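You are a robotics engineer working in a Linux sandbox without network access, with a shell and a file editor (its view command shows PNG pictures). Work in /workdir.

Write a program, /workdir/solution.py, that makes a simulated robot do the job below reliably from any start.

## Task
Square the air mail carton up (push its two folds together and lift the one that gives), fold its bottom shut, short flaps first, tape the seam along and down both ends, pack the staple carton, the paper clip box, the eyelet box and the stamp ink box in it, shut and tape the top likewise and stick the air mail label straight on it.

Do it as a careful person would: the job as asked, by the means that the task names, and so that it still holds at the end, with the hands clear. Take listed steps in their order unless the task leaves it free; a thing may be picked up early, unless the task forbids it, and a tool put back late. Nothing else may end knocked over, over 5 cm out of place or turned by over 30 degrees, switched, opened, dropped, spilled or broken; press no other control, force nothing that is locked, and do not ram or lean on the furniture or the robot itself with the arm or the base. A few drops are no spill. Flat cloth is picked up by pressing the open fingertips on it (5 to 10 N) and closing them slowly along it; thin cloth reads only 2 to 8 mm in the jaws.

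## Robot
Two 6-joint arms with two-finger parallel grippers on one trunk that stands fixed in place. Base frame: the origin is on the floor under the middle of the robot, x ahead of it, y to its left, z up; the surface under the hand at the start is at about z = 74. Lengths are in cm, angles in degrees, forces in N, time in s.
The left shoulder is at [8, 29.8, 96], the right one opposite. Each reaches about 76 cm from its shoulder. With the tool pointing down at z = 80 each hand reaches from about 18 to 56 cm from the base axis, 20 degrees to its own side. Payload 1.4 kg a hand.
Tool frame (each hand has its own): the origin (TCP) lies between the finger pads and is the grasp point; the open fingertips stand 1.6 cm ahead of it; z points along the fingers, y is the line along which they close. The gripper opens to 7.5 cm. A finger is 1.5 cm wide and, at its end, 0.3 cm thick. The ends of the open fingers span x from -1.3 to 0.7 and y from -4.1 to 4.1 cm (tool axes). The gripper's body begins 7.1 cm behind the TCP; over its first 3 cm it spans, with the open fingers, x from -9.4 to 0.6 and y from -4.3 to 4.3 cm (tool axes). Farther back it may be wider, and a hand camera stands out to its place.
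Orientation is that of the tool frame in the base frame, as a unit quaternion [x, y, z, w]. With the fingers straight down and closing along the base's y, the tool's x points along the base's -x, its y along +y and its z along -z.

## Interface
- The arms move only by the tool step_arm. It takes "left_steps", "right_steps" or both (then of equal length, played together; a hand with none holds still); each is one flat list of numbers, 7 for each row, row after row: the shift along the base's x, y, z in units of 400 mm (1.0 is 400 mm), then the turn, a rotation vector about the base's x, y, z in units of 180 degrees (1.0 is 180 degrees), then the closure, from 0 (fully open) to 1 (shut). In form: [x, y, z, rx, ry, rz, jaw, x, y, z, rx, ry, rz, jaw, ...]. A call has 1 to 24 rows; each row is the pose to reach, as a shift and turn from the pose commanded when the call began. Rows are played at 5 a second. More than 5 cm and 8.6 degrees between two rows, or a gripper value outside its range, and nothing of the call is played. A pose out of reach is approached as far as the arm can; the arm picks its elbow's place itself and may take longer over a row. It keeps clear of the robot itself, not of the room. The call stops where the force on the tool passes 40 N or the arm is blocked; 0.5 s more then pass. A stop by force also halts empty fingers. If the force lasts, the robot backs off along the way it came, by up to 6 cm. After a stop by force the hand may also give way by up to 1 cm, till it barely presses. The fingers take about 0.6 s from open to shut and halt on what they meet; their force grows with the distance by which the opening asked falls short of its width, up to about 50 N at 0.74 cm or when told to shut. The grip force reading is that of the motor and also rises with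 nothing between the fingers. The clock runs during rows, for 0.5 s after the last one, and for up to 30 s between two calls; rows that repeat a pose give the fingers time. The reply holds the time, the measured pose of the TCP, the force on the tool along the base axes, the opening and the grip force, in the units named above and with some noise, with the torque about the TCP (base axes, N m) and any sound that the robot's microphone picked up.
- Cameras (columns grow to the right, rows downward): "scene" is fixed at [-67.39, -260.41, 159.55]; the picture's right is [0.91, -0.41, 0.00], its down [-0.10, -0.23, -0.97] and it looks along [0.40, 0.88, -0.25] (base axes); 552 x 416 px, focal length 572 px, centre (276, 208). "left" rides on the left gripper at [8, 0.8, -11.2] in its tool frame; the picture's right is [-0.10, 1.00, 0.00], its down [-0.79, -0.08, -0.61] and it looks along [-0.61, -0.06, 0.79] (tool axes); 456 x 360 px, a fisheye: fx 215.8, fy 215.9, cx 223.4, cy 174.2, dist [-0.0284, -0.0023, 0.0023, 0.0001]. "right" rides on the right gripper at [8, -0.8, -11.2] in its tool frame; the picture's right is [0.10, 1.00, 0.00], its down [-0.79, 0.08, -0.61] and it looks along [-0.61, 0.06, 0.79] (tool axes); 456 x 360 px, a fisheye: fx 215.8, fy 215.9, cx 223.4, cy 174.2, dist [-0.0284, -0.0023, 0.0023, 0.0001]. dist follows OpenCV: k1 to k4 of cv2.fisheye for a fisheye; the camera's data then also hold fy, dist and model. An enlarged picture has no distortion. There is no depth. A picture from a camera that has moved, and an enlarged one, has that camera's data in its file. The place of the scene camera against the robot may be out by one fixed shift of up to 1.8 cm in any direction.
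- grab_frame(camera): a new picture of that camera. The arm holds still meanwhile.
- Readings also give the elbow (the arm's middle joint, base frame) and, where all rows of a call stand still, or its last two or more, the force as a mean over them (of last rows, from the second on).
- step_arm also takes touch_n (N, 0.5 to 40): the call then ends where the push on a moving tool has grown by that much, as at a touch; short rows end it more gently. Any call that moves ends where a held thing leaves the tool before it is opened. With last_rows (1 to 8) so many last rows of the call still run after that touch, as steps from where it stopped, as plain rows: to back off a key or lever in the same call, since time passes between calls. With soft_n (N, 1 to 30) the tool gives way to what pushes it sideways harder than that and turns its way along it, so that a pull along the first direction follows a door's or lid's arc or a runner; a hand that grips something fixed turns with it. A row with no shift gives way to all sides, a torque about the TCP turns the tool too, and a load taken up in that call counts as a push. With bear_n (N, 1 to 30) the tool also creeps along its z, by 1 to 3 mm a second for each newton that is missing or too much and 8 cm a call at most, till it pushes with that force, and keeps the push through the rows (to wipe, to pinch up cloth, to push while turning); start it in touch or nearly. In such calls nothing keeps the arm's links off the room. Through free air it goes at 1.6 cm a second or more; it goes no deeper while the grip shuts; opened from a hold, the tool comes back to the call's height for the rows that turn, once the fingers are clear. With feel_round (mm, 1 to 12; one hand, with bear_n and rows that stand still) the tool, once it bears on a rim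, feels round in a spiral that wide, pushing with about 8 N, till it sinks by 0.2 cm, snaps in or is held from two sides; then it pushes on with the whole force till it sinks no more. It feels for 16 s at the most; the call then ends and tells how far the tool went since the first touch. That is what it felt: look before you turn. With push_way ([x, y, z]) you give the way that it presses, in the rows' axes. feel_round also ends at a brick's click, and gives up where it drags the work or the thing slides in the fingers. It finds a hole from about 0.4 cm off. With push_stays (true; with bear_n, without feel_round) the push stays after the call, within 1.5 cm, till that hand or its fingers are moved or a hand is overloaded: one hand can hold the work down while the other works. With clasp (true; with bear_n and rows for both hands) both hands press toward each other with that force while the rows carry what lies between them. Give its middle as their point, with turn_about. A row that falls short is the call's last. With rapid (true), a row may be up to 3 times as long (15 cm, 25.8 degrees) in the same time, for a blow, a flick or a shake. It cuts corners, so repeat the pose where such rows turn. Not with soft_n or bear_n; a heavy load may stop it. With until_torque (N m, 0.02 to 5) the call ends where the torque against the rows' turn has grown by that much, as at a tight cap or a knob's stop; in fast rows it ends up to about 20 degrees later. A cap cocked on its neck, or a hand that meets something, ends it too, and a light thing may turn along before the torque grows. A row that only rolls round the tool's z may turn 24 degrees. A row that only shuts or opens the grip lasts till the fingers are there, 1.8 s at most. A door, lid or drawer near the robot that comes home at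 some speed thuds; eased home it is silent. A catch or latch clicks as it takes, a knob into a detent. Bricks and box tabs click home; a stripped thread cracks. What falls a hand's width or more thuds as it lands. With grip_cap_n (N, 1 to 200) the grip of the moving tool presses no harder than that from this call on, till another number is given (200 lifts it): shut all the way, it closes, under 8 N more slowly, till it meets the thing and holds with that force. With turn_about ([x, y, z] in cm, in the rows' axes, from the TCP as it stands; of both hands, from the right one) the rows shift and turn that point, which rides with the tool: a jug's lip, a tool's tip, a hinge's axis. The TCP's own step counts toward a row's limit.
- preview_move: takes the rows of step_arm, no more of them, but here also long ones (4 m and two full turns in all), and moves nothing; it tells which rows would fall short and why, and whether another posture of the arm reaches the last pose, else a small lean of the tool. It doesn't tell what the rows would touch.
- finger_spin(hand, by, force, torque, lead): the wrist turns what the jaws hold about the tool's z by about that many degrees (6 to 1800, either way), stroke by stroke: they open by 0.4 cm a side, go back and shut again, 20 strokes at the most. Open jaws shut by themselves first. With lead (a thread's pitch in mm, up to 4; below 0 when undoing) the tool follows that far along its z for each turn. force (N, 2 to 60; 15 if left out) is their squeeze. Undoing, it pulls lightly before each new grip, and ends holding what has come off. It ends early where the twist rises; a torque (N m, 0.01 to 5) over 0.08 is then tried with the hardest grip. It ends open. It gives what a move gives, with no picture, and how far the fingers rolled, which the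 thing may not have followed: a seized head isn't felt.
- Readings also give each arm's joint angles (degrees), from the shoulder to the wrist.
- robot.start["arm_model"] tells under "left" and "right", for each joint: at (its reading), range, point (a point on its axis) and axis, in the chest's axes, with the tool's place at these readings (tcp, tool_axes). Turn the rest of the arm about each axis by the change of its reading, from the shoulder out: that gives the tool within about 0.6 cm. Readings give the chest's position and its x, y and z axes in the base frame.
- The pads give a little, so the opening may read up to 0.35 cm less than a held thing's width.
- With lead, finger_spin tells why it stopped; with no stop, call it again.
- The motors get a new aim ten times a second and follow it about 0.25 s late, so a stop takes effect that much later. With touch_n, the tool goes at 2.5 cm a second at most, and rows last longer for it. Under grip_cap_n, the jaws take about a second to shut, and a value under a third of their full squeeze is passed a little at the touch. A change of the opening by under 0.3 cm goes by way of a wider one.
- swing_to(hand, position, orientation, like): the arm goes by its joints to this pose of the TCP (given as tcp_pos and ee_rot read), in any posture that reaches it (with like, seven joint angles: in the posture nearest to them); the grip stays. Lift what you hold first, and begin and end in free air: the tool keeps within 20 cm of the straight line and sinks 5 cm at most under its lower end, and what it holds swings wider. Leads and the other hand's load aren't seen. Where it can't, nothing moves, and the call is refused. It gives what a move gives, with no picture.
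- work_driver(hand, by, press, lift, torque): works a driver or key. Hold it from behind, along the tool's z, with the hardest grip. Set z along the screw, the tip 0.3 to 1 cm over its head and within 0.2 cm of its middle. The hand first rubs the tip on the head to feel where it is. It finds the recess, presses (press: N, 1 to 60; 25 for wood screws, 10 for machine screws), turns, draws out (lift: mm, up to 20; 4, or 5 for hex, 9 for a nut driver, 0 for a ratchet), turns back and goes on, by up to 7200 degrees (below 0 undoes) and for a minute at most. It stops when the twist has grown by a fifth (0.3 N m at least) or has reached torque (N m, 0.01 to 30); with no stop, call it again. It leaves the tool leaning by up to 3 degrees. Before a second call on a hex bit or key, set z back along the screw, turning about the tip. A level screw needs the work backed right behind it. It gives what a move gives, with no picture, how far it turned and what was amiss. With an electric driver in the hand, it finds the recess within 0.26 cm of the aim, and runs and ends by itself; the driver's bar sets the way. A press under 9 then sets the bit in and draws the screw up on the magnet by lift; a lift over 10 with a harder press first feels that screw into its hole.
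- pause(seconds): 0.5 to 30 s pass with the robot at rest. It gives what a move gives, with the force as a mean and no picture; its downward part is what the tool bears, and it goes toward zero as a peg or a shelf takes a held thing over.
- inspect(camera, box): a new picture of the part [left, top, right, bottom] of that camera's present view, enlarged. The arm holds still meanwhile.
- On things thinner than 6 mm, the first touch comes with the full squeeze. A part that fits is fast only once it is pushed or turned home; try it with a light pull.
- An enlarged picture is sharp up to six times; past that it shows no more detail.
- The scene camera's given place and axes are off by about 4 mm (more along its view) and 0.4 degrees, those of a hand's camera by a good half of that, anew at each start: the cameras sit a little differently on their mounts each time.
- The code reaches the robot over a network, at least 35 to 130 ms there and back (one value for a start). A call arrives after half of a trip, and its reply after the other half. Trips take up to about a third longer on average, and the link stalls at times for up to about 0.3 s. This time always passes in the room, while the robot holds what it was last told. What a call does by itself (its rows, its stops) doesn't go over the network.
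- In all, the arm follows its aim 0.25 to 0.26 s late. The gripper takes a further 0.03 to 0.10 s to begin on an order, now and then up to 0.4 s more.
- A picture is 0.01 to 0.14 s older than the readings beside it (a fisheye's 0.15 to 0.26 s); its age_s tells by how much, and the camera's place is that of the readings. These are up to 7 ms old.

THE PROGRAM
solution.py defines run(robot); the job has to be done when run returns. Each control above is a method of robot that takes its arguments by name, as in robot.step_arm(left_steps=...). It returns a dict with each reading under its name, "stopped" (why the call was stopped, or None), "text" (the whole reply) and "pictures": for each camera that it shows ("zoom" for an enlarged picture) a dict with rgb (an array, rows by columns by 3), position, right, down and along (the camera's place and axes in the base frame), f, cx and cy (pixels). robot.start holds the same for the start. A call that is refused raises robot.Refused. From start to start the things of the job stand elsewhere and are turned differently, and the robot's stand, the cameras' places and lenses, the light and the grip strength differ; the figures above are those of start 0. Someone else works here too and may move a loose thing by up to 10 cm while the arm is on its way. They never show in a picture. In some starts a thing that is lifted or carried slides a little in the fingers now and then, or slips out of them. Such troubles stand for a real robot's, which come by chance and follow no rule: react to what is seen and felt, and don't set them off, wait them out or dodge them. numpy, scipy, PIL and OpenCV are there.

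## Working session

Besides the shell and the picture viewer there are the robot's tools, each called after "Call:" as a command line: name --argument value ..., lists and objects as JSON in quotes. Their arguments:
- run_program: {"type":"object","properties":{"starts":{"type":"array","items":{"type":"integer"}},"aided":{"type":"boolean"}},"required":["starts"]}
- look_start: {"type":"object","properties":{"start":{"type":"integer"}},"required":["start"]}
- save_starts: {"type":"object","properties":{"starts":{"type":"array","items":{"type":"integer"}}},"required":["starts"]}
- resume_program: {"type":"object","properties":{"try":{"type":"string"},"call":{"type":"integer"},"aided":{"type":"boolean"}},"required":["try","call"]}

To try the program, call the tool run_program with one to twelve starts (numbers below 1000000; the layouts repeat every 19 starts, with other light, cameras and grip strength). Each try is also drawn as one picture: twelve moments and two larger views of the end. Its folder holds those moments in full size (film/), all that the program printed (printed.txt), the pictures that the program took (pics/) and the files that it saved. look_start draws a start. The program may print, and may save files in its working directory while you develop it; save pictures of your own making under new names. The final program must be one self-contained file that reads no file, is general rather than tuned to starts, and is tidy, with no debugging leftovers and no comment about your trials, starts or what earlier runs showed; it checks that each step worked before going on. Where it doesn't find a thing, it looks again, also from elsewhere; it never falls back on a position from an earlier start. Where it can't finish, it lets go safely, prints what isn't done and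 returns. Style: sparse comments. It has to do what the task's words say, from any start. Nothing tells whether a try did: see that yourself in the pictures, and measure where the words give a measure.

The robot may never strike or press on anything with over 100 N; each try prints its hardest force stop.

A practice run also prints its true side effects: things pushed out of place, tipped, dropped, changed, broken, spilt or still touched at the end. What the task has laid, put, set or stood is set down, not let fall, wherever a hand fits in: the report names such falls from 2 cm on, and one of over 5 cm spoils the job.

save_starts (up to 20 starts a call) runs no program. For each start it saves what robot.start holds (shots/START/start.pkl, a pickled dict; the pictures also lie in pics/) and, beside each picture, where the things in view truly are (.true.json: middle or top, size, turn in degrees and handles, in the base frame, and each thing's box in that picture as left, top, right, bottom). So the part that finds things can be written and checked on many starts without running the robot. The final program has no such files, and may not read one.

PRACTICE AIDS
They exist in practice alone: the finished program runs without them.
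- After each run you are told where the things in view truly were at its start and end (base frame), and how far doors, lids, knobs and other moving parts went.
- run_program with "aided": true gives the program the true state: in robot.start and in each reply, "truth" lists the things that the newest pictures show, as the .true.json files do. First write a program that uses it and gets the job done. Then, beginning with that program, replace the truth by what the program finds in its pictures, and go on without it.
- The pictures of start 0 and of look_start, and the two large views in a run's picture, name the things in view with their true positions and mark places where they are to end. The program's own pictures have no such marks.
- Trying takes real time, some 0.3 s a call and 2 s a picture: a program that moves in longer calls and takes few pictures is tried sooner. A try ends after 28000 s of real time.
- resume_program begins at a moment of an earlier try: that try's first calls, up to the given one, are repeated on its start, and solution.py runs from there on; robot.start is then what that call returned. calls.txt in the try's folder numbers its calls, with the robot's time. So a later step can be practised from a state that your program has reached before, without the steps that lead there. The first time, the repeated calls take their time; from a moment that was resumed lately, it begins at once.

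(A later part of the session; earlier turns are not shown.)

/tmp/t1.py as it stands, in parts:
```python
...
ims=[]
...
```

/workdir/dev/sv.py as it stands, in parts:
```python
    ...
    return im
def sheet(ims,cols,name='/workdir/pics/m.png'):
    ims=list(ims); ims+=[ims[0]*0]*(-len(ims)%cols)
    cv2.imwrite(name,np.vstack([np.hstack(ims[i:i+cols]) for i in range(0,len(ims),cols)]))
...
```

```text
truly, at the start (base frame, cm): air mail carton middle [47.9, 2.1, 74.2], turned -77.0 degrees; staple carton middle [45.9, 19.0, 75.5], turned 29.0 degrees; air mail carton inside top [43.5, 1.1, 81.3], turned -77.0 degrees; paper clip box middle [61.3, 25.3, 75.2], turned -172.0 degrees; eyelet box middle [73.9, 23.0, 75.4], turned 3.0 degrees; stamp ink box middle [49.0, 47.8, 75.7], turned 71.0 degrees; air mail label middle [76.5, -45.4, 81.5], turned -125.0 degrees; air mail carton front bottom flap middle [39.5, 0.1, 74.2], turned to 0.0 degrees (shut 90.0, open 0.0); air mail carton left bottom flap middle [39.0, 3.6, 74.8], turned to 0.0 degrees (shut 90.0, open 0.0); air mail carton back bottom flap middle [42.8, -13.5, 75.1], turned to 0.0 degrees (shut 90.0, open 0.0); air mail carton right bottom flap middle [43.9, -16.8, 74.4], turned to -0.0 degrees (shut 90.0, open 0.0); air mail carton left wall middle [47.1, 5.5, 74.8], turned to 2.0 degrees (shut 90.0, open 0.0); air mail carton back wall middle [51.1, -11.5, 75.1], turned to 178.0 degrees (shut 90.0, open 0.0); air mail carton left top flap middle [55.1, 7.5, 74.8], turned to 0.0 degrees (shut 90.0, open 0.0); air mail carton right wall middle [52.0, -14.9, 74.4], turned to 2.0 degrees (shut 90.0, open 0.0); air mail carton back top flap middle [59.5, -9.5, 75.1], turned to 0.0 degrees (shut 90.0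, open 0.0)
truly, at the end (base frame, cm): air mail carton middle [51.1, 0.6, 79.2], turned -103.0 degrees; air mail label middle [47.0, 1.0, 84.5], turned -13.0 degrees; blue tape gun middle [52.4, -40.4, 76.9], turned 0.0 degrees; air mail carton left top flap middle [45.7, 8.8, 83.8], turned to 91.6 degrees (shut 90.0, open 0.0); air mail carton left wall middle [46.3, 12.3, 79.2], turned to 87.2 degrees (shut 90.0, open 0.0); air mail carton right wall middle [41.7, -8.6, 79.2], turned to 87.2 degrees (shut 90.0, open 0.0); air mail carton right top flap middle [42.3, -5.1, 83.8], turned to 91.4 degrees (shut 90.0, open 0.0); air mail carton back top flap middle [40.4, 2.3, 84.3], turned to 90.0 degrees (shut 90.0, open 0.0); air mail carton back wall middle [36.9, 3.1, 79.2], turned to 92.8 degrees (shut 90.0, open 0.0); air mail carton front top flap middle [47.6, 1.4, 84.3], turned to 90.3 degrees (shut 90.0, open 0.0)
truly, parts that move: air mail carton front bottom flap turns from 90 (shut) to 0 (open) degrees: 0 at the start, 0 to 90.4 on the way, 90 at the end; air mail carton left bottom flap turns from 90 (shut) to 0 (open) degrees: 0 at the start, 0 to 152.3 on the way, 89.7 at the end; air mail carton back bottom flap turns from 90 (shut) to 0 (open) degrees: 0 at the start, 0 to 90.4 on the way, 90 at the end; air mail carton right bottom flap turns from 90 (shut) to 0 (open) degrees: -0 at the start, -0 to 150.8 on the way, 89.7 at the end; air mail carton left wall turns from 90 (shut) to 0 (open) degrees: 2 at the start, 2 to 135 on the way, 87.2 at the end; air mail carton back wall turns from 90 (shut) to 0 (open) degrees: 178 at the start, 45 to 178 on the way, 92.8 at the end; air mail carton left top flap turns from 90 (shut) to 0 (open)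 degrees: 0 at the start, -0.2 to 152.1 on the way, 91.6 at the end; air mail carton right wall turns from 90 (shut) to 0 (open) degrees: 2 at the start, 2 to 135 on the way, 87.2 at the end
The carton is packed, taped and labelled.

start 124: the program ran to its end; ended at 867 s after 462 calls; force stops 0; side effects: none; picture: runs/052_start124/film.png
truly, at the start (base frame, cm): air mail carton middle [48.7, 8.9, 74.2], turned -88.0 degrees; staple carton middle [39.1, 47.4, 75.5], turned 79.0 degrees; air mail carton inside top [44.2, 8.7, 81.3], turned -88.0 degrees; paper clip box middle [68.4, 43.1, 75.2], turned 77.0 degrees; eyelet box middle [53.2, 24.2, 75.4], turned 16.0 degrees; stamp ink box middle [54.7, 52.5, 75.7], turned -79.0 degrees; air mail label middle [63.5, -40.0, 81.5], turned -90.0 degrees; air mail carton back bottom flap middle [40.6, -5.4, 75.1], turned to 0.0 degrees (shut 90.0, open 0.0); air mail carton right bottom flap middle [41.1, -8.9, 74.4], turned to -0.0 degrees (shut 90.0, open 0.0); air mail carton front bottom flap middle [40.1, 8.6, 74.2], turned to 0.0 degrees (shut 90.0, open 0.0); air mail carton left bottom flap middle [40.3, 12.1, 74.8], turned to 0.0 degrees (shut 90.0, open 0.0); air mail carton back wall middle [49.2, -5.1, 75.1], turned to 178.0 degrees (shut 90.0, open 0.0); air mail carton right wall middle [49.3, -8.6, 74.4], turned to 2.0 degrees (shut 90.0, open 0.0); air mail carton left wall middle [48.6, 12.4, 74.8], turned to 2.0 degrees (shut 90.0, open 0.0); air mail carton back top flap middle [57.8, -4.8, 75.1], turned to 0.0 degrees (shut 90.0, open 0.0); blue tape gun middle [49.9, -26.6, 76.9], turned 10.0 degrees
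truly, at the end (base frame, cm): air mail carton middle [51.4, 0.5, 79.2], turned -103.0 degrees; air mail label middle [47.0, 1.3, 84.5], turned -12.0 degrees; blue tape gun middle [49.7, -26.6, 76.9], turned 10.0 degrees; air mail carton left top flap middle [46.0, 8.7, 83.8], turned to 91.7 degrees (shut 90.0, open 0.0); air mail carton left wall middle [46.6, 12.2, 79.2], turned to 87.3 degrees (shut 90.0, open 0.0); air mail carton right wall middle [41.9, -8.7, 79.2], turned to 87.3 degrees (shut 90.0, open 0.0); air mail carton right top flap middle [42.6, -5.2, 83.9], turned to 90.0 degrees (shut 90.0, open 0.0); air mail carton back top flap middle [40.7, 2.2, 84.3], turned to 90.0 degrees (shut 90.0, open 0.0); air mail carton back wall middle [37.2, 3.0, 79.2], turned to 92.7 degrees (shut 90.0, open 0.0); air mail carton front top flap middle [47.9, 1.3, 84.3], turned to 90.3 degrees (shut 90.0, open 0.0); label feeder middle [66.1, -40.0, 77.7], turned -90.0 degrees; air mail carton back bottom flap middle [40.7, 2.2, 74.2], turned to 90.0 degrees (shut 90.0, open 0.0)
truly, parts that move: air mail carton back bottom flap turns from 90 (shut) to 0 (open) degrees: 0 at the start, 0 to 90.4 on the way, 90 at the end; air mail carton right bottom flap turns from 90 (shut) to 0 (open) degrees: -0 at the start, -0 to 152.9 on the way, 89.7 at the end; air mail carton front bottom flap turns from 90 (shut) to 0 (open) degrees: 0 at the start, 0 to 90.4 on the way, 90 at the end; air mail carton left bottom flap turns from 90 (shut) to 0 (open) degrees: 0 at the start, 0 to 153 on the way, 89.7 at the end; air mail carton back wall turns from 90 (shut) to 0 (open) degrees: 178 at the start, 45 to 178 on the way, 92.7 at the end; air mail carton right wall turns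 from 90 (shut) to 0 (open) degrees: 2 at the start, 2 to 135 on the way, 87.3 at the end; air mail carton left wall turns from 90 (shut) to 0 (open) degrees: 2 at the start, 2 to 135 on the way, 87.3 at the end; air mail carton back top flap turns from 90 (shut) to 0 (open) degrees: 0 at the start, -11.4 to 90.4 on the way, 90 at the end
The carton is packed, taped and labelled.

start 125: the program ran to its end; ended at 881 s after 468 calls; force stops 0; side effects: none; picture: runs/052_start125/film.png
truly, at the start (base frame, cm): air mail carton middle [30.0, 2.0, 74.2], turned -90.0 degrees; staple carton middle [47.4, 2.3, 75.5], turned -126.0 degrees; air mail carton inside top [25.5, 2.0, 81.3], turned -90.0 degrees; paper clip box middle [47.0, 25.0, 75.2], turned -135.0 degrees; eyelet box middle [40.4, 40.7, 75.4], turned -15.0 degrees; stamp ink box middle [51.2, 14.0, 75.7], turned 94.0 degrees; air mail label middle [43.5, -50.0, 81.5], turned -90.0 degrees; air mail carton back wall middle [30.0, -12.0, 75.1], turned to 178.0 degrees (shut 90.0, open 0.0); air mail carton back top flap middle [38.6, -12.0, 75.1], turned to 0.0 degrees (shut 90.0, open 0.0); air mail carton right wall middle [30.0, -15.5, 74.4], turned to 2.0 degrees (shut 90.0, open 0.0); air mail carton back bottom flap middle [21.4, -12.0, 75.1], turned to 0.0 degrees (shut 90.0, open 0.0); air mail carton right top flap middle [38.2, -15.5, 74.4], turned to -0.0 degrees (shut 90.0, open 0.0); air mail carton front top flap middle [38.6, 2.0, 74.2], turned to 0.0 degrees (shut 90.0, open 0.0); air mail carton left wall middle [30.0, 5.5, 74.8], turned to 2.0 degrees (shut 90.0, open 0.0); air mail carton left top flap middle [38.2, 5.5, 74.8], turned to 0.0 degrees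 (shut 90.0, open 0.0); air mail carton front bottom flap middle [21.4, 2.0, 74.2], turned to 0.0 degrees (shut 90.0, open 0.0)
truly, at the end (base frame, cm): air mail carton middle [50.0, 0.7, 79.2], turned -102.0 degrees; air mail label middle [45.3, 0.9, 84.5], turned -11.0 degrees; blue tape gun middle [29.7, -36.7, 76.9], turned 10.0 degrees; label feeder middle [46.1, -50.0, 77.7], turned -90.0 degrees; air mail carton left top flap middle [44.6, 8.9, 83.8], turned to 91.9 degrees (shut 90.0, open 0.0); air mail carton left wall middle [45.2, 12.4, 79.2], turned to 87.3 degrees (shut 90.0, open 0.0); air mail carton right wall middle [40.7, -8.5, 79.2], turned to 87.3 degrees (shut 90.0, open 0.0); air mail carton right top flap middle [41.3, -5.0, 83.9], turned to 91.0 degrees (shut 90.0, open 0.0); air mail carton back top flap middle [39.3, 2.4, 84.3], turned to 90.0 degrees (shut 90.0, open 0.0); air mail carton back wall middle [35.8, 3.1, 79.2], turned to 92.7 degrees (shut 90.0, open 0.0); air mail carton front top flap middle [46.5, 1.5, 84.3], turned to 90.3 degrees (shut 90.0, open 0.0); air mail carton back bottom flap middle [39.3, 2.4, 74.2], turned to 90.0 degrees (shut 90.0, open 0.0)
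truly, parts that move: air mail carton back wall turns from 90 (shut) to 0 (open) degrees: 178 at the start, 45 to 178 on the way, 92.7 at the end; air mail carton back top flap turns from 90 (shut) to 0 (open) degrees: 0 at the start, -10.4 to 90.4 on the way, 90 at the end; air mail carton right wall turns from 90 (shut) to 0 (open) degrees: 2 at the start, 2 to 135 on the way, 87.3 at the end; air mail carton back bottom flap turns from 90 (shut) to 0 (open) degrees: 0 at the start, 0 to 90.4 on the way, 90 at the end; air mail carton right top flap turns from 90 (shut) to 0 (open) degrees: -0 at the start, -2.9 to 151.2 on the way, 91 at the end; air mail carton front top flap turns from 90 (shut) to 0 (open) degrees: 0 at the start, -7 to 90.4 on the way, 90.3 at the end; air mail carton left wall turns from 90 (shut) to 0 (open) degrees: 2 at the start, 2 to 135 on the way, 87.3 at the end; air mail carton left top flap turns from 90 (shut) to 0 (open) degrees: 0 at the start, 0 to 152.6 on the way, 91.9 at the end
The carton is packed, taped and labelled.
```

View /workdir/runs/052_start117/film.png

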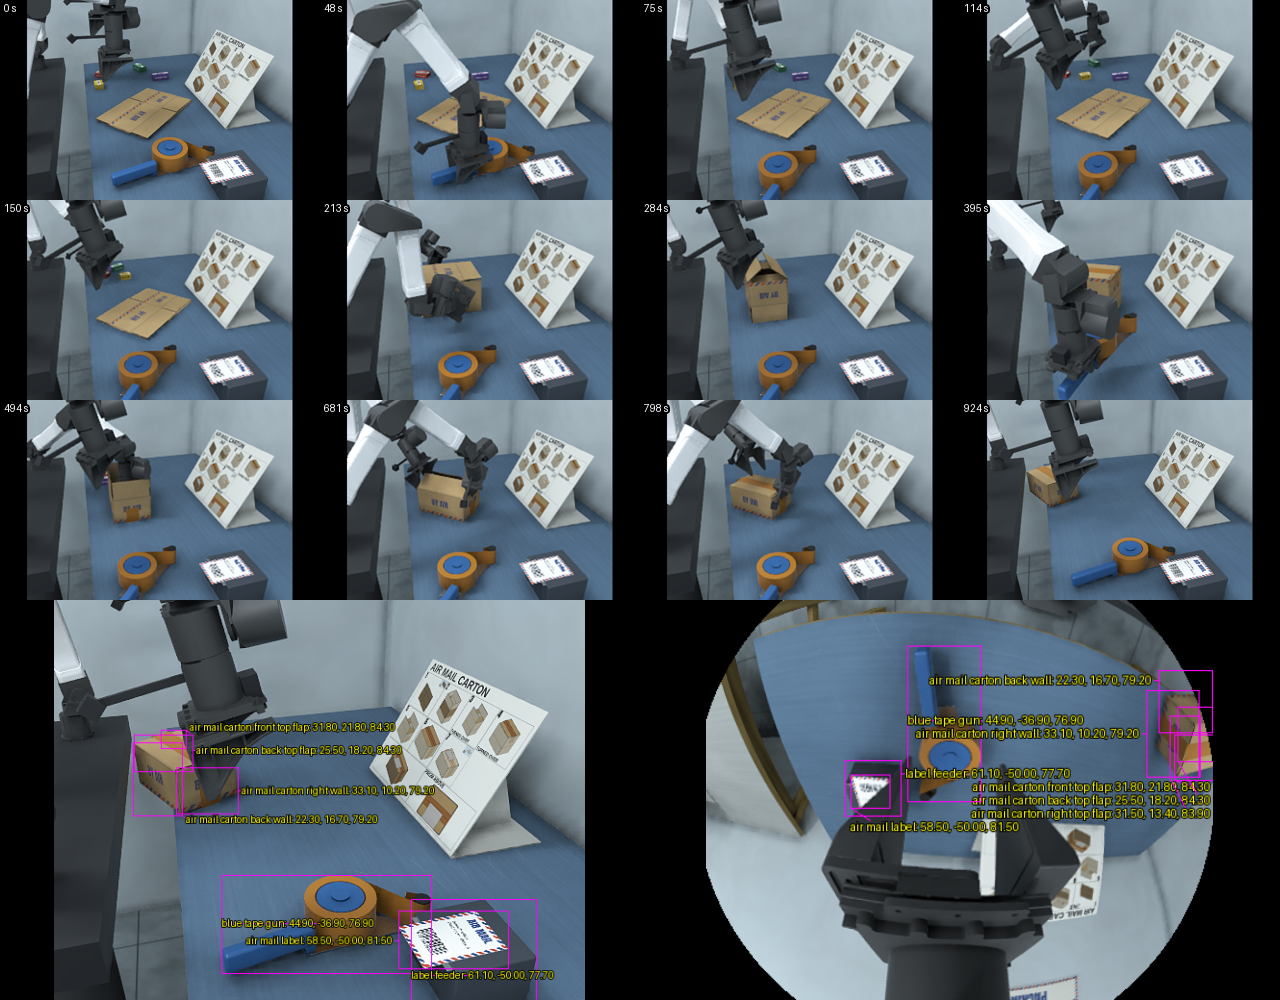

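```bash
cd /workdir; ls runs/052_start117 | head; ls runs/052_start117/pics | wc -l; head -c 1200 runs/052_start117/calls.txt; echo; cat src/g_carton.py
```

```text
calls.txt
film
film.png
pics
printed.txt
solution.py
326
1 2.9 s step_arm
2 2.9 s grab_frame
3 3.0 s grab_frame
4 4.7 s step_arm
5 4.8 s grab_frame
6 4.8 s grab_frame
7 7.7 s step_arm
8 7.8 s grab_frame
9 7.9 s grab_frame
10 10.4 s step_arm
11 10.4 s grab_frame
12 10.5 s grab_frame
13 14.5 s step_arm
14 18.1 s step_arm
15 18.2 s grab_frame
16 18.2 s grab_frame
17 21.2 s step_arm
18 21.3 s grab_frame
19 21.3 s grab_frame
20 25.2 s step_arm
21 28.8 s step_arm
22 28.8 s grab_frame
23 28.9 s grab_frame
24 33.0 s step_arm
25 33.1 s grab_frame
26 33.2 s grab_frame
27 42.7 s step_arm
28 45.6 s step_arm
29 45.7 s grab_frame
30 46.9 s step_arm
31 48.5 s step_arm
32 49.5 s step_arm
33 50.6 s pause
34 52.5 s step_arm
35 55.4 s step_arm
36 56.8 s step_arm
37 58.2 s step_arm
38 58.9 s step_arm
39 59.9 s step_arm
40 61.1 s step_arm
41 61.2 s grab_frame
42 63.9 s step_arm
43 68.7 s step_arm
44 68.9 s grab_frame
45 70.0 s step_arm
46 71.5 s step_arm
47 73.5 s step_arm
48 74.6 s pause
49 76.0 s step_arm
50 80.7 s step_arm
51 81.9 s step_arm
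52 83.2 s step_arm
53 84.0 s step_arm
54 85.0 s step_arm
55 86.0 s step_arm
56 86.0 s grab_frame
57 91.0 s step_arm
58 91.0 s grab_frame
59 92.1 s step_arm
60 93.7 s step_arm
61 97.3 s step_arm
62 98.0 s step_arm
63 9


# ---------------------------------------------------------------- squaring and turning the carton

LOOSE = (3, 3, 0, 0, 0, 10, 15, *[5] * 8)
FLAT_RIM = np.vstack([beads((x, -17.8, 0.5), (x, 17.8, 0.5), 0.1, 9) for x in (-12.2, 12.2)])
FOLD_GAP = 19.4
TILTED = {h: rot(X, -40 * SIDE[h]) @ down() for h in HANDS}


def beside_fold(hand, middle, y, z):
    return middle @ tip(vec(0, SIDE[hand] * y, z), TILTED[hand])


def clasping(hand, middle, yaw, pitch, out=0.0):
    """The open fingertips on the carton's end wall."""
    return Pose(middle + SIDE[hand] * (10.9 + out) * flat(yaw + 90), facing(hand, yaw, pitch, 52, -90)) @ Pose((-0.7, 0, -1.6))


def work_room(bench, hand):
    """The hand, as balls, wherever it goes low and far out while it opens and turns the carton."""
    return np.vstack([arm_balls(hand, pose, opening)[14:] for pose, opening in (
        (beside_fold(hand, Pose(bench.flat_spot), FOLD_GAP, 0), 0), (clasping(hand, bench.flat_spot + (0, 6, 9.9), 0, 26, 1.5), OPEN),
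        (clasping(hand, bench.spot + 9.9 * Z, 0, 26, 1.5), OPEN), (clasping(hand, bench.spot + (2.5, 0, 8.8), 0, 116, 1.5), OPEN))])


def flat_middle(bench):
    """The middle of the flat carton on the table, with x toward its top flaps."""
    pose = bench.things["carton"].pose
    return Pose((*(pose @ (-7, -7, 0))[:2], TABLE), rot(Z, heading(pose.R[:, 2])))


def slide_flat(bench, goal):
    """One stroke with two fingertips on the flat carton, toward the goal and square to the robot."""
    def plan():
        start = flat_middle(bench)
        angle = np.clip(-heading(start.R[:, 0]), -42, 42)
        way = [Pose(start.p + min(2 * t, 1) * (goal - start.p), rot(Z, angle * t) @ start.R) for t in np.linspace(0, 1, 7)]
        for k in range(1, 7):
            while clear_of(placed(way[k], FLAT_RIM), bench.things["poster"].boxes()) < min(k / 3, 1.2):
                way[k] = way[k].shifted(-0.5 * X)
        paths = {}
        for h in HANDS:
            points = [pose @ (start.R.T @ flat(90 - angle / 2) * 10.5 * SIDE[h] + 0.7 * Z) for pose in way]
            points = [points[0] + 6 * Z] + points
            leans = [facing(h, 0, pitch, 15, roll) for pitch, roll in ((75, 0), (62, 0), (88, 0), (100, 0), (90, 60))]
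            R = bench.room.easiest(h, leans, lambda R: [tip(p, R) for p in points], but=("carton", "table"), opening=0)[0]
            paths[h] = [tip(p, R) for p in points]
        return paths, way[-1] @ start.inv()

    def dragging(path):
        return [(b, 2.5 * (b.p - a.p) / max(a.gap(b)[0], 0.15) - 4.5 * Z) for a, b in zip(path[1:], path[2:])]

    if not bench.hover("carton", lambda: {h: path[0] for h, path in plan()[0].items()}, 0):
        return
    paths, change = plan()
    if not bench.both(lambda h: [paths[h][1], (paths[h][1], -4.5 * Z)], speed=7, hold=1):
        bench.both(lambda h: dragging(paths[h]), speed=7, hold=1)
        bench.things["carton"] = bench.things["carton"].at(change @ bench.things["carton"].pose)
    bench.both(lambda h: [bench.arms.want[h], bench.arms.want[h].shifted(7 * Z)], speed=12)
    if not bench.see("carton", bench.views()):
        bench.seek("carton")


def open_flat(bench):
    """Pushes the two folds together and lifts the right one up and over, far enough for the creases to give."""
    arms = bench.arms
    if not bench.hover("carton", lambda: {h: beside_fold(h, flat_middle(bench), FOLD_GAP, 8) for h in HANDS}, {"left": 0, "right": 0.5}):
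        return
    middle = flat_middle(bench)

    def beside(h, y, z):
        return beside_fold(h, middle, y, z)

    def way(*force):
        return middle.R @ vec(0, *force)

    def here(h):
        return middle @ Pose((middle.inv() @ arms.pose(h).p) * (0, 1, 1) - 0.2 * X, TILTED[h])

    bench.both(lambda h: beside(h, FOLD_GAP, 2), speed=12)
    bench.both(lambda h: (beside(h, FOLD_GAP, 0.2), -2 * Z), speed=2.5, hold=1)
    low = {h: arms.tip(h)[2] - TABLE for h in HANDS}
    bench.both(lambda h: (beside(h, 17.0, low[h]), way(-1.5 * SIDE[h], -0.5)), speed=2, hold=1)
    bench.both(lambda h: (here(h), way(-7 * SIDE[h], -3)), speed=2, hold=1)
    arms.move(left=(here("left"), way(-9, -7)), right=(here("right"), way(10, -1)), speed=4, hold=1)
    left, right = here("left"), here("right")
    fold = vec(*(left @ TIP)[:2], TABLE + 0.4)
    span = np.linalg.norm(arms.tip("left") - arms.tip("right"))

    def corner(angle):
        return fold + way(-LENGTH - 14.2 * np.cos(np.radians(angle)), 14.2 * np.sin(np.radians(angle)))

    def push(angle, force, off, toward=None):
        return Pose(corner(angle) + off, right.R), force * unit(fold - corner(angle) if toward is None else toward)

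    def given():
        return span - np.linalg.norm(arms.tip("left") - arms.tip("right")) > 1.3

    off = right.p - corner(2)
    arms.move(left=(left, way(-10, -7)), right=[push(a, f, off) for a, f in ((8, 13), (16, 15), (26, 15), (36, 14))],
              speed=4, hold=1)
    for force in (19, 23, 27):
        if not given():
            arms.move(left=(left, way(-0.7 * force, -9)), right=push(36, force, off), speed=4, hold=2)
    if not given() or arms.tip("right")[2] < TABLE + 3:
        bench.both(lambda h: [here(h), beside(h, FOLD_GAP, 2), beside(h, FOLD_GAP, 9)], speed=8)
        return
    off = -1.2 * right.R[:, 2]
    arms.move(left=(left, way(-6, -6)), right=push(45, 10, off), speed=4, opening={"right": 2.0}, hold=1)
    arms.move(left=(left, way(-5, -5)), right=[push(a, 7, off) for a in (55, 65, 75, 85)] + [push(90, 11, off, way(0.45, -1))],
              speed=7)
    arms.go("left", [left.shifted(way(4, 1.5)), tip(fold + way(13, 10), rot(X, -25) @ down(0, 15))])
    arms.go("right", [push(a, 10, off, way(0.35, -1)) for a in np.linspace(95, 135, 6)], speed=6, hold=1)
    arms.wait(4)
    arms.go("right", [push(a, 0, off) for a in np.linspace(130, 75, 6)], speed=8)
    arms.shift("right", -4 * right.R[:, 2])
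    bench.things["carton"] = CARTON.at(Pose(fold + way(-10.9, 7), middle.R @ LYING), [70] + [0] * 8)


def square_up(bench):
    for _ in range(4):
        for _ in range(7):
            middle = flat_middle(bench)
            if np.linalg.norm(middle.p - bench.flat_spot) < 1.3 and abs(heading(middle.R[:, 0])) < 4:
                break
            slide_flat(bench, bench.flat_spot)
        open_flat(bench)
        bench.seek("carton", LOOSE)
        if bench.things["carton"].shape[0] > 45:
            return
    raise Failed("the carton did not open")


def middle_of(carton):
    return carton.pose @ (WIDTH / 2 * (flat(180 - carton.shape[0]) - Y))


def upper(carton):
    """Where the angles of the flaps that are uppermost begin in the carton's shape."""
    return 5 if carton.pose.R[2, 2] > 0 else 1


def rim_of(carton):
    """The middle of the standing carton's upper rim, with x along the seam toward the left hand."""
    return Pose(middle_of(carton) + 5.05 * Z, rot(Z, wrap(heading(carton.pose.R[:, 0]) - 110, 180) + 110))


def turn_over(bench, grasp, lift, height):
    """Clasps the carton by its ends, this far from its middle, and tips it a quarter turn away from the robot."""
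    arms, goal = bench.arms, vec(*bench.spot[:2], TABLE + height)

    def yaw():
        return wrap(heading(bench.things["carton"].pose.R[:, 0]) - 90, 180)

    def clasp(h, t, out=0.0, up=0.0, force=0.0):
        start, top = middle_of(bench.things["carton"]), TABLE + lift
        z = np.interp(t, (0, 0.12, 0.35, 0.7, 0.9, 1), (start[2], start[2] + 2.5, top, top, min(top, goal[2] + 5), goal[2]))
        done = np.interp(t, (0.05, 0.6), (0, 1))
        left_over = yaw() * (1 - done)
        point = vec(*(start + done * (goal - start))[:2], z + up) + rot(Z, left_over) @ rot(Y, 90 * t) @ grasp
        pitch = np.interp(start[0] + grasp[0], (32, 42), (42, 26)) + 90 * t
        return clasping(h, point, left_over, pitch, out), -force * SIDE[h] * flat(left_over + 90)

    def off(h):
        pose = arms.want[h]
        return [pose, pose.shifted((0, 1.5 * SIDE[h], 0.6)), pose.shifted((0, 3.5 * SIDE[h], 4)).turned(Y, -0.25 * joints(h, pose)[0][3])]

    for _ in range(3):
        out = 3.5 + 0.12 * abs(90 - bench.things["carton"].shape[0])
        bench.follow("carton", lambda: {h: clasp(h, 0, out, 3)[0] for h in HANDS}, OPEN, LOOSE)
        before = bench.things["carton"]
        after = before.at(Pose(goal, rot(Y, 90) @ rot(Z, -yaw()) @ before.pose.R), [90, *before.shape[1:]])
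        if not bench.both(lambda h: [clasp(h, 0, 1.5), clasp(h, 0, force=6)], speed=4, hold=1):
            bench.both(lambda h: [clasp(h, t, up=0.6 * t, force=6) for t in np.linspace(0.1, 1, 10)], speed=8, spin=25, hold=1)
            bench.both(lambda h: clasp(h, 1, up=-0.6, force=6), speed=3, hold=1)
        bench.things["carton"] = after
        bench.both(off, speed=6)
        bench.seek("carton", LOOSE, others=[before])
        if bench.things["carton"].pose.R[:, 2] @ after.pose.R[:, 2] > 0.7:
            return
    raise Failed("the carton could not be turned over")


def stand_on_top(bench):
    turn_over(bench, vec(0, 0, 2.5), 15.5, 12.15)


def stand_on_bottom(bench):
    herd(bench)
    turn_over(bench, vec(-2.5, 0, 0), 15.5, 7.38)
    turn_over(bench, vec(-3, 0, 2.5), 11, 5.3)


def herding(hand, rim, out=0.0, force=0.0, twist=0.0, up=0.0):
    """The open left fingertips on one end wall of the standing carton, the shut right ones on the other."""
    yaw, outward = heading(rim.R[:, 0]), SIDE[hand] * rim.R[:, 0]
    point = rim.p + (up - 2.3) * Z + (11.1 + out) * outward
    if hand == "right":
        return tip(point, facing(hand, yaw - 90, np.interp(yaw, (100, 140), (62, 50 - 2 * up)), 14)), -force * outward
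    lean = np.interp(yaw, (70, 90, 105, 143), (34, 42, 42, 32))
    return Pose(point + (0.2 - 0.04 * (lean - 32)) * outward, leaning(yaw + twist, lean)) @ Pose((0.5, 0, -1.6)), -force * outward


def herd(bench, goal=None, slack=1.0):
    """Slides and turns the standing carton between the hands till it is at the goal, or square before the robot."""
    arms, jaws, goal = bench.arms, {"left": OPEN, "right": 0}, goal or Pose(bench.spot, rot(Z, 90))

    def rim():
        return rim_of(bench.things["carton"])

    def beside(h):
        return herding(h, rim(), 3.5, up=4)[0]

    end = Pose((*goal.p[:2], rim().p[2]), goal.R)
    for widening in (0, 0.25, 0.5, 0.75, 1, 1):
        if rim().near(end, 1.5 * (slack + widening), 3.5 * (slack + widening)):
            return
        if not bench.hover("carton", lambda: {h: beside(h) for h in HANDS}, jaws, LOOSE):
            continue
        start, twist = rim(), 0.0
        if not (bench.both(lambda h: herding(h, start, 2), speed=12)
                or bench.both(lambda h: [herding(h, start), herding(h, start, 0, 7)], speed=4, hold=1)):
            bench.both(lambda h: [herding(h, start.toward(end, t), 0, 7) for t in np.linspace(0, 1, 7)], speed=6, spin=20, hold=1)
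            for _ in range(2):
                twist += np.clip(wrap(heading(end.R[:, 1]) - heading(arms.pose("left").R[:, 1]), 180), -8, 8)
                bench.both(lambda h: herding(h, end, 0, 7, twist), spin=15, hold=1)
            bench.things["carton"] = bench.things["carton"].at(end @ start.inv() @ bench.things["carton"].pose)
        bench.both(lambda h: [herding(h, rim()), herding(h, rim(), 2), beside(h)], speed=8, hold=1)
        if not (bench.see("carton", bench.views(), LOOSE) and rim().near(end, 1.5, 3.5)):
            bench.seek("carton", LOOSE)
    raise Failed("the carton could not be brought into place")
```

```bash
cd /workdir && cat src/i_tape.py; ls runs/052_start117/pics | tail -70 | grep png | tr '\n' ' '; awk '$2>690' runs/052_start117/calls.txt | awk '{printf "%s:%s%s ", $1,$2,($4=="grab_frame"?"G":$4=="pause"?"P":"")}'
```

```text
# ---------------------------------------------------------------- taping

UPENDED = np.column_stack([-Z, -X, Y])
FOOTPRINT = np.pad(lattice((-10.9, 10.9), (-7.4, 7.4), (0,)), ((0, 0), (0, 1)))
WALL, ROLLER, TAIL = 12.15, 1.4, 4.4

# The roller's place along the seam and over the lid, the gun's tilt, and its push along the seam and upward.
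BEFORE_WALL = (-15, 5, 5)
FIRST_WALL = ((-14.3, 2, 0), (-14.3, -TAIL, 0), (-WALL, -TAIL, 0), (-WALL, -TAIL, 0, 6), (-WALL, -0.6, 0, 6), (-WALL, 0.4, 0, 2),
              (-12.4, 2.9, 0), (-9.5, 3.2, 5), (-9.5, ROLLER, 8), (-9.5, ROLLER, 8, 0, -6), (-2, ROLLER, 10, 0, -6))
SEAM = ((9.5, ROLLER, 15, 0, -6), (10.5, 1.8, 18), (13, 1.8, 26))
LAST_WALL = [((13, -1.6, tilt), (WALL, -1.6, tilt, -6), (WALL, -TAIL, tilt, -6)) for tilt in (50, 43)]
CUT = ((WALL, -TAIL, 36, -4), (WALL, -TAIL, 31, -4), (WALL, 0.8 - TAIL, 30, -4), (WALL, 1.6 - TAIL, 28, -4), (WALL, 2.4 - TAIL, 26, -4))
AWAY = ((15, -5.5, 40), (16, 4, 22), (5, 7, 10))


def lid_of(carton):
    return rim_of(carton).shifted(CARD / 2 * Z)


def rolling(lid, grip, along, up, tilt, push=0.0, lift=0.0):
    return lid @ Pose((along, 0, up), rot(Y, tilt) @ UPENDED) @ grip, lid.R @ vec(push, 0, lift)


def straddling(lid, up, force=0.0):
    """The open left fingertips on both long flaps, near the seam's last end."""
    return tip(lid @ (6.5, 0, up), leaning(heading(lid.R[:, 0]), 42)), -force * Z


def pinning(lid, up, force=0.0):
    """The shut left fingertips on the lid, beside the gun's way."""
    return tip(lid @ (7, -5.6, up), leaning(heading(lid.R[:, 0]) - 45, 55, -45)), -force * Z


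def taping_place(bench):
    """Where on the table, and how turned, the carton leaves both arms most room for taping."""
    height, held = lid_of(bench.things["carton"]).p[2], placed(BACKWARD.inv(), GUN_BALLS)
    obstacles, best = bench.room.obstacles(("carton", "gun", "table")), (None, -np.inf)

    def rooms(lid):
        yield clear_of(placed(Pose((*lid.p[:2], TABLE + 1), lid.R), FOOTPRINT), obstacles) + 1
        for left, keys in ((straddling(lid, 0)[0], FIRST_WALL[1::9]), (pinning(lid, 0)[0], SEAM[:1] + LAST_WALL[0][::2] + CUT[1:2])):
            yield margin("left", left) / 8
            for key in keys:
                pose = rolling(lid, BACKWARD, *key)[0]
                balls = np.vstack([arm_balls("right", pose, 2), placed(pose, held)])
                yield from (margin("right", pose) / 8, clear_of(balls[6:], obstacles), apart(balls, arm_balls("left", left, 3)))
        for h in HANDS:
            pose = herding(h, lid, 3)[0]
            yield from (margin(h, pose) / 5, clear_of(arm_balls(h, pose, OPEN)[6:], obstacles))

    for x, y, yaw in lattice(bench.spot[0] + vec(0, 2, -2, -4, -6), (2, 0, 4, -2, -4), (140, 136, 144, 148)):
        if x >= bench.near + 10:
            lid, least = Pose((x, y, height), rot(Z, yaw)), 3.0
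            for room in rooms(lid):
                least = min(least, room)
                if least < best[1] + 0.1:
                    break
            else:
                best = lid, least
    return best[0]


def seat_in_hand(bench):
    """The right hand's grip on the gun as the roll's outline shows it; None if the gun has slid or turned too far."""
    def seat(shape):
        return Pose(shape[:3], rot(Y, shape[3])) @ BACKWARD.inv()

    hand, views = bench.arms.pose("right"), bench.views(["right"], hiding=())
    roll = Thing(lambda shape: GUN.at(seat(shape)).boxes(), GUN.colours[:-1], 0.7)
    fit = max((Fit([roll.at(hand, (0, 0, 0, pivot))], [(0,) * 6 + (1.5, 0.2, 0.5, 12)], views, FROM_AFAR)
               for pivot in (0, -20, 20, -40)), key=lambda fit: fit.share)
    grip = seat(fit.thing.shape).inv() if fit.sure else BACKWARD
    bench.room.held["right"] = placed(grip.inv(), GUN_BALLS)
    if not grip.near(BACKWARD, 3, 10):
        return None
    return BACKWARD.toward(grip, np.interp(grip.inv().gap(BACKWARD.inv())[0], (1, 2), (0.5, 1)))


def roll_strip(bench, grip):
    """Holds the flaps down and rolls one strip up the first wall, along the seam and down the last."""
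    arms = bench.arms

    def lid():
        return lid_of(bench.things["carton"])

    def roll(keys, **options):
        return arms.go("right", [rolling(lid(), grip, *key) for key in keys], hold=1, **options)

    def hold_down():
        arms.go("left", straddling(lid(), 5), speed=10)
        for up, force, opening in ((2.4, 10, OPEN), (1.5, 11, 5), (0.6, 11, 3.2)):
            arms.go("left", straddling(lid(), up, force), speed=4, opening=opening, hold=1)

    def pin():
        arms.go("left", [arms.want["left"], straddling(lid(), 5)], speed=5)
        arms.go("left", pinning(lid(), 3), opening=0)
        arms.go("left", [pinning(lid(), 0.4), pinning(lid(), 0.4, 10)], speed=3, hold=1)

    arms.point["right"], arms.load["right"] = grip.inv().p, (GUN_WEIGHT * Z, grip.inv() @ GUN_MIDDLE)
    if not bench.hover("carton", lambda: {"left": straddling(lid(), 9)[0]}, OPEN, LOOSE):
        return False
    hold_down()
    note_flaps(bench, LONG, 89)
    bench.see("carton", bench.views(["left"]), (1, 1, 0, 0, 0, 3), 0)
    if not (roll(FIRST_WALL[:2], speed=8) or roll(FIRST_WALL[2:], speed=3)):
        pin()
        if not (roll(SEAM[:1], speed=4) or roll(SEAM[1:] + LAST_WALL[0], speed=3, spin=15) and roll(LAST_WALL[1], speed=3, spin=15)):
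            for key in CUT:
                if roll([key], speed=4, spin=15) or "snap" in arms.last["text"]:
                    break
            roll(AWAY, speed=8)
    arms.go("left", [arms.want["left"], arms.want["left"].shifted(6 * Z)], speed=8)
    return True


def lay_tape(bench):
    for _ in range(4):
        draw_gun(bench)
        bench.room.travel(left=stance("left", *LOOKOUTS[0]), speed=15, spin=30,
                          right=rolling(lid_of(bench.things["carton"]), BACKWARD, *BEFORE_WALL)[0])
        bench.arms.wait(1)
        grip = holds(bench, "right", HANDLE) and seat_in_hand(bench)
        rolled = grip and roll_strip(bench, grip)
        bench.room.travel(left=HOME["left"])
        lay_gun(bench, bench.gun_park, grip or BACKWARD)
        if rolled:
            return
        herd(bench, taping_place(bench))
    raise Failed("the tape gun does not stay in the hand")


def taped(bench):
    """Whether the tape's deeper colour shows all along the seam and down both ends."""
    views, lid = bench.look_from(LOOKOUTS[0]), lid_of(bench.things["carton"])
    spots = [(vec(x, 0, 0), Z) for x in range(-9, 10, 3)] + [(vec(10.9 * side, 0, -2.2), side * X) for side in (-1, 1)]

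    def warmth(view, points):
        red, _, blue = np.log(view.read(view.rgb, view.pixels(points)[None])[0].T + 0.025)
        return np.median(red - blue)

    def contrast(view, spot, normal):
        points = lid @ (spot + lattice((0,), (-1, 0, 1, -5.4, -4.7, -4, 4, 4.7, 5.4), (0,)))
        seen = unit(view.pose.p - points[1]) @ lid.R @ normal > 0.15 and view.shows(points[:3]).all()
        return warmth(view, points[:3]) - warmth(view, points[3:]) if seen else 0

    return all(max(contrast(view, *spot) for view in views) > 0.17 for spot in spots)


def tape_shut(bench):
    for _ in range(3):
        herd(bench, taping_place(bench))
        lay_tape(bench)
        shut = check_flaps(bench, LONG).min() > 78
        herd(bench)
        if shut and taped(bench):
            return
    raise Failed("the tape does not hold the seam")
479_right.png 481_left.png 482_right.png 484_left.png 485_right.png 492_left.png 493_right.png 495_left.png 496_right.png 498_left.png 499_right.png 507_left.png 508_right.png 510_left.png 511_right.png 513_left.png 514_right.png 521_left.png 522_right.png 524_left.png 525_right.png 527_left.png 528_right.png 535_left.png 536_right.png 538_left.png 539_right.png 542_left.png 543_right.png 550_left.png 551_right.png 553_left.png 554_right.png 556_right.png 568_right.png 373:693.0 374:693.0G 375:694.2 376:695.8 377:697.0 378:698.1P 379:700.1 380:704.6 381:708.8 382:710.4P 383:710.5G 384:713.5 385:713.6G 386:713.7G 387:714.9 388:716.8 389:718.0 390:719.1 391:719.2G 392:721.4 393:725.6 394:729.8 395:734.0 396:736.4 397:737.9 398:740.9 399:745.1 400:749.9 401:754.5 402:756.5 403:762.0 404:763.3P 405:765.2 406:768.0 407:773.4 408:778.6 409:780.0 410:781.4 411:782.2 412:783.2 413:784.4 414:784.5G 415:789.6 416:790.9P 417:791.8 418:791.9G 419:792.0G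 420:795.0 421:795.1G 422:795.2G 423:796.2 424:798.2 425:802.2 426:803.6 427:804.6 428:806.8 429:806.9G 430:806.9G 431:810.0 432:810.1G 433:810.2G 434:813.1 435:813.1G 436:813.2G 437:814.3 438:816.2 439:819.6 440:821.0 441:822.0 442:824.1 443:824.2G 444:824.3G 445:827.4 446:827.5G 447:827.5G 448:830.5 449:830.6G 450:830.6G 451:831.7 452:833.7 453:837.1 454:838.5 455:839.4 456:841.6 457:841.7G 458:841.8G 459:844.9 460:845.0G 461:845.1G 462:848.0 463:848.1G 464:848.4G 465:849.4 466:851.4 467:855.8 468:857.2 469:858.2 470:860.4 471:860.5G 472:860.5G 473:863.6 474:863.7G 475:863.8G 476:867.3 477:867.3G 478:867.4G 479:868.5 480:870.5 481:874.9 482:876.3 483:877.3 484:879.5 485:879.5G 486:879.6G 487:882.8 488:882.9G 489:882.9G 490:887.1 491:887.2G 492:887.3G 493:888.5 494:890.5 495:895.7 496:897.1 497:898.1 498:900.3 499:900.3G 500:900.4G 501:903.5 502:903.6G 503:903.7G 504:906.4 505:906.5G 506:907.8 507:909.4 508:910.4 509:911.4P 510:913.4 511:916.2 512:917.5 513:918.9 514:919.7 515:921.1 516:922.3 517:922.4G 518:924.3 
```

```bash
cd /workdir && ls runs/052_start117/pics | grep png | tail -52 | head -20 | tr '\n' ' '; cat > dev/pm.py <<'E'
"""pm.py RUN cols scale name...: sheet of a run's own pictures"""
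import sys,cv2,numpy as np,glob
run,cols,k=sys.argv[1],int(sys.argv[2]),float(sys.argv[3]); ims=[]
for n in sys.argv[4:]:
    f=glob.glob('/workdir/runs/%s/pics/%03d_*.png'%(run,int(n)))
    if not f: continue
    im=cv2.resize(cv2.imread(f[0]),None,fx=k,fy=k,interpolation=cv2.INTER_AREA); cv2.putText(im,f[0].split('/')[-1][:-4],(2,12),0,.45,(0,255,255),1); ims.append(im)
ims+=[ims[0]*0]*(-len(ims)%cols)
cv2.imwrite('/workdir/pics/m.png',np.vstack([np.hstack(ims[i:i+cols]) for i in range(0,len(ims),cols)]))
E
python3 dev/pm.py 052_start117 4 0.9 464 465 467 468 478 479 481 482 495 496 507 508 521 522 535 536
```

```text
404_left.png 405_right.png 407_left.png 408_right.png 416_left.png 417_right.png 420_right.png 429_right.png 431_left.png 432_right.png 438_left.png 462_right.png 466_left.png 467_right.png 469_left.png 470_right.png 478_left.png 479_right.png 481_left.png 482_right.png 
```

View /workdir/pics/m.png

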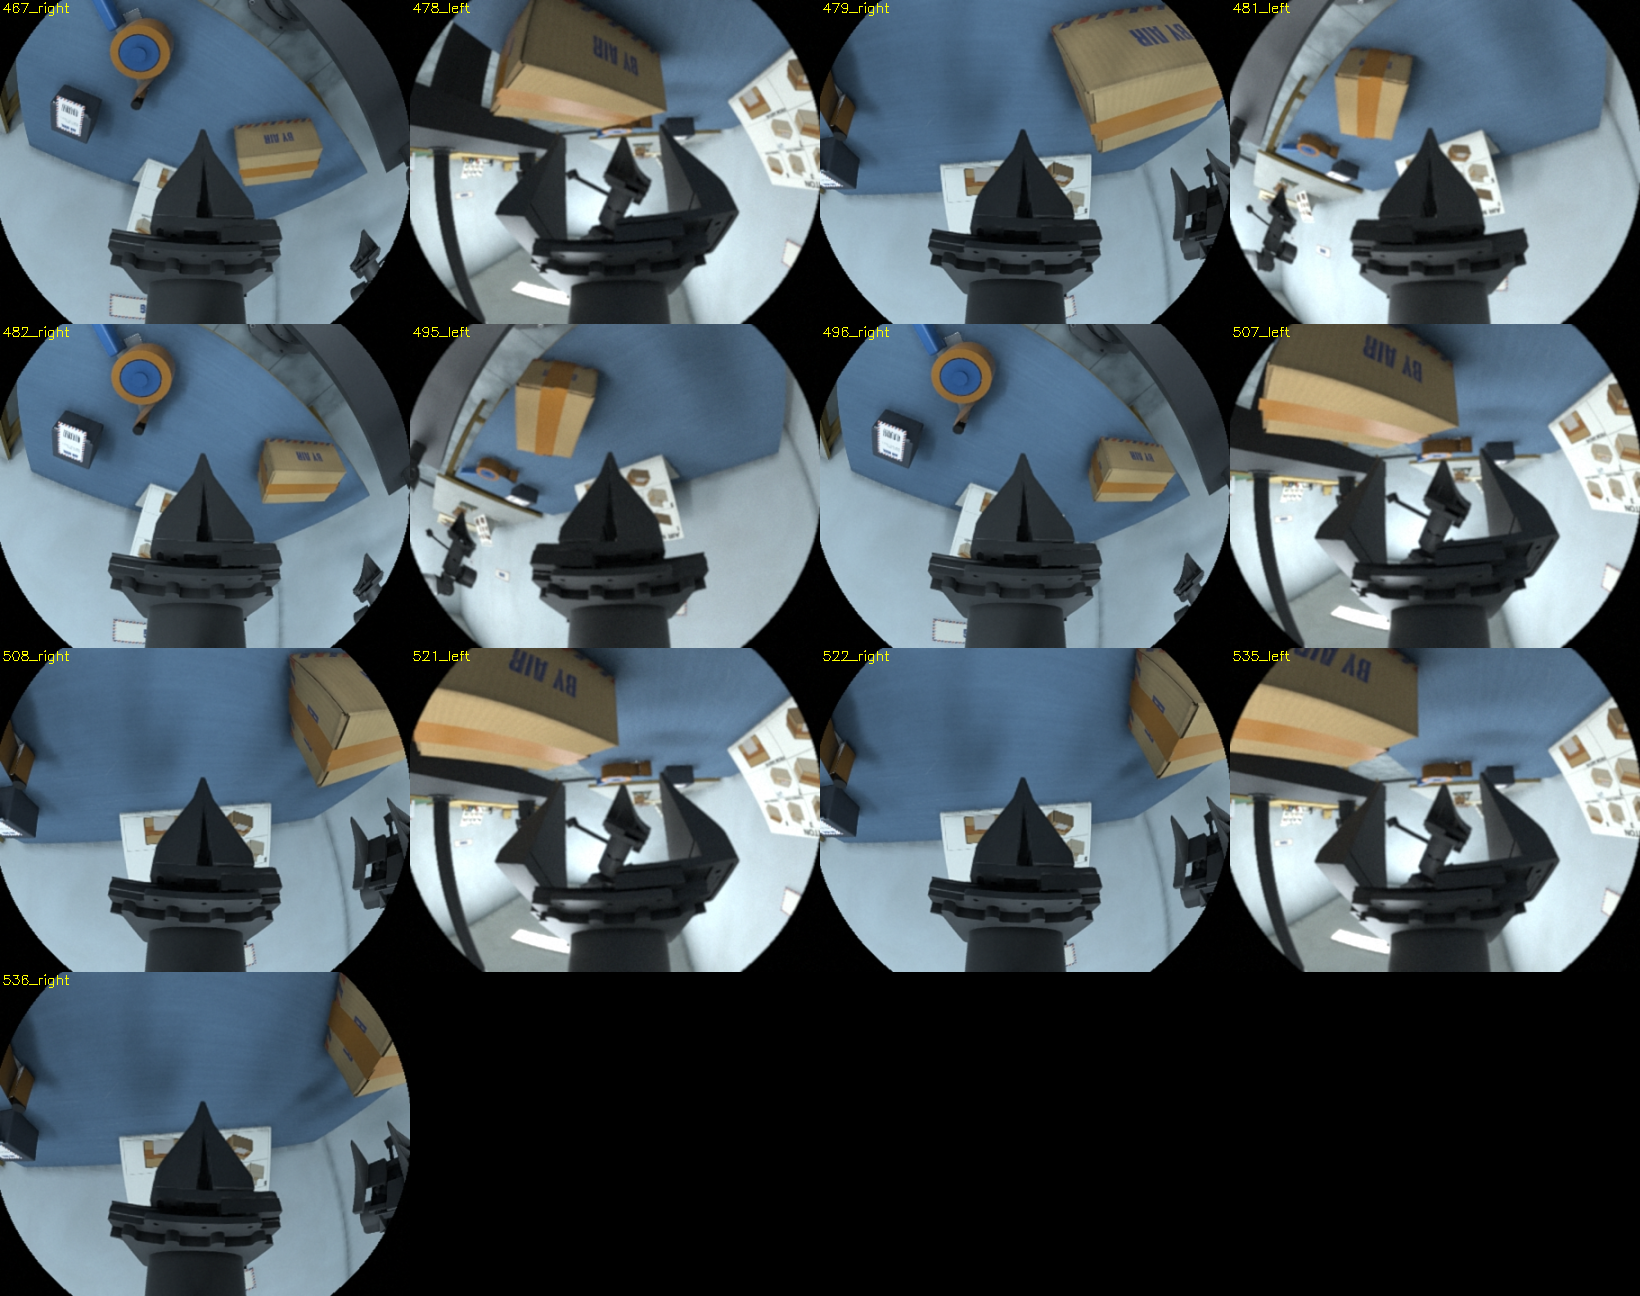

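```bash
cd /workdir && python3 dev/pm.py 052_start117 4 0.95 466 467 469 470 484 485 498 499 513 514 527 528; ls runs/052_start117/film; cat runs/052_start117/pics/469_left.json | head -c 900; grep -n "def leaning" -A8 src/*.py; grep -n "def facing" -A10 src/*.py
```

```text
00_0s.png
01_48s.png
02_75s.png
03_114s.png
04_150s.png
05_213s.png
06_284s.png
07_395s.png
08_494s.png
09_681s.png
10_798s.png
11_924s.png
{"position": [23.6, 20.21, 94.28], "right": [0.7837, 0.62, 0.0374], "down": [0.0723, -0.151, 0.9858], "along": [0.6169, -0.7699, -0.1631], "f": 215.8, "cx": 223.4, "cy": 174.2, "fy": 215.9, "dist": [-0.0284, -0.0023, 0.0023, 0.0001], "model": "fisheye", "age_s": 0.192}src/c_room.py:64:def leaning(yaw, lean, roll=0.0):
src/c_room.py-65-    """Tool axes for a hand whose body leans toward the yaw."""
src/c_room.py-66-    return down(yaw + 180, lean) @ rot(Z, roll)
src/c_room.py-67-
src/c_room.py-68-
src/c_room.py-69-HOME = {h: stance(h, 30, 36, 101, 0, 78) for h in HANDS}
src/c_room.py-70-FIXTURES = np.array([box((2, 0, 81.5), (28, 90, 7)), box((-7, 0, 110), (14, 14, 50))])
src/c_room.py-71-NOTHING = np.zeros((0, 4))
src/c_room.py-72-
src/c_room.py:54:def facing(hand, yaw, pitch, swing=0.0, roll=0.0):
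src/c_room.py-55-    """Tool axes: pitched down from the yaw, swung toward the other hand, and rolled."""
src/c_room.py-56-    return rot(Z, yaw) @ rot(Y, pitch) @ rot(Z, -SIDE[hand] * swing) @ frame(X, -Z) @ rot(Z, SIDE[hand] * roll)
src/c_room.py-57-
src/c_room.py-58-
src/c_room.py-59-def stance(hand, x, y, z, yaw, pitch, swing=0.0, roll=0.0):
src/c_room.py-60-    """A pose given for the left hand, mirrored for the right."""
src/c_room.py-61-    return Pose((x, SIDE[hand] * y, z), facing(hand, SIDE[hand] * yaw, pitch, swing, roll))
src/c_room.py-62-
src/c_room.py-63-
src/c_room.py-64-def leaning(yaw, lean, roll=0.0):
```

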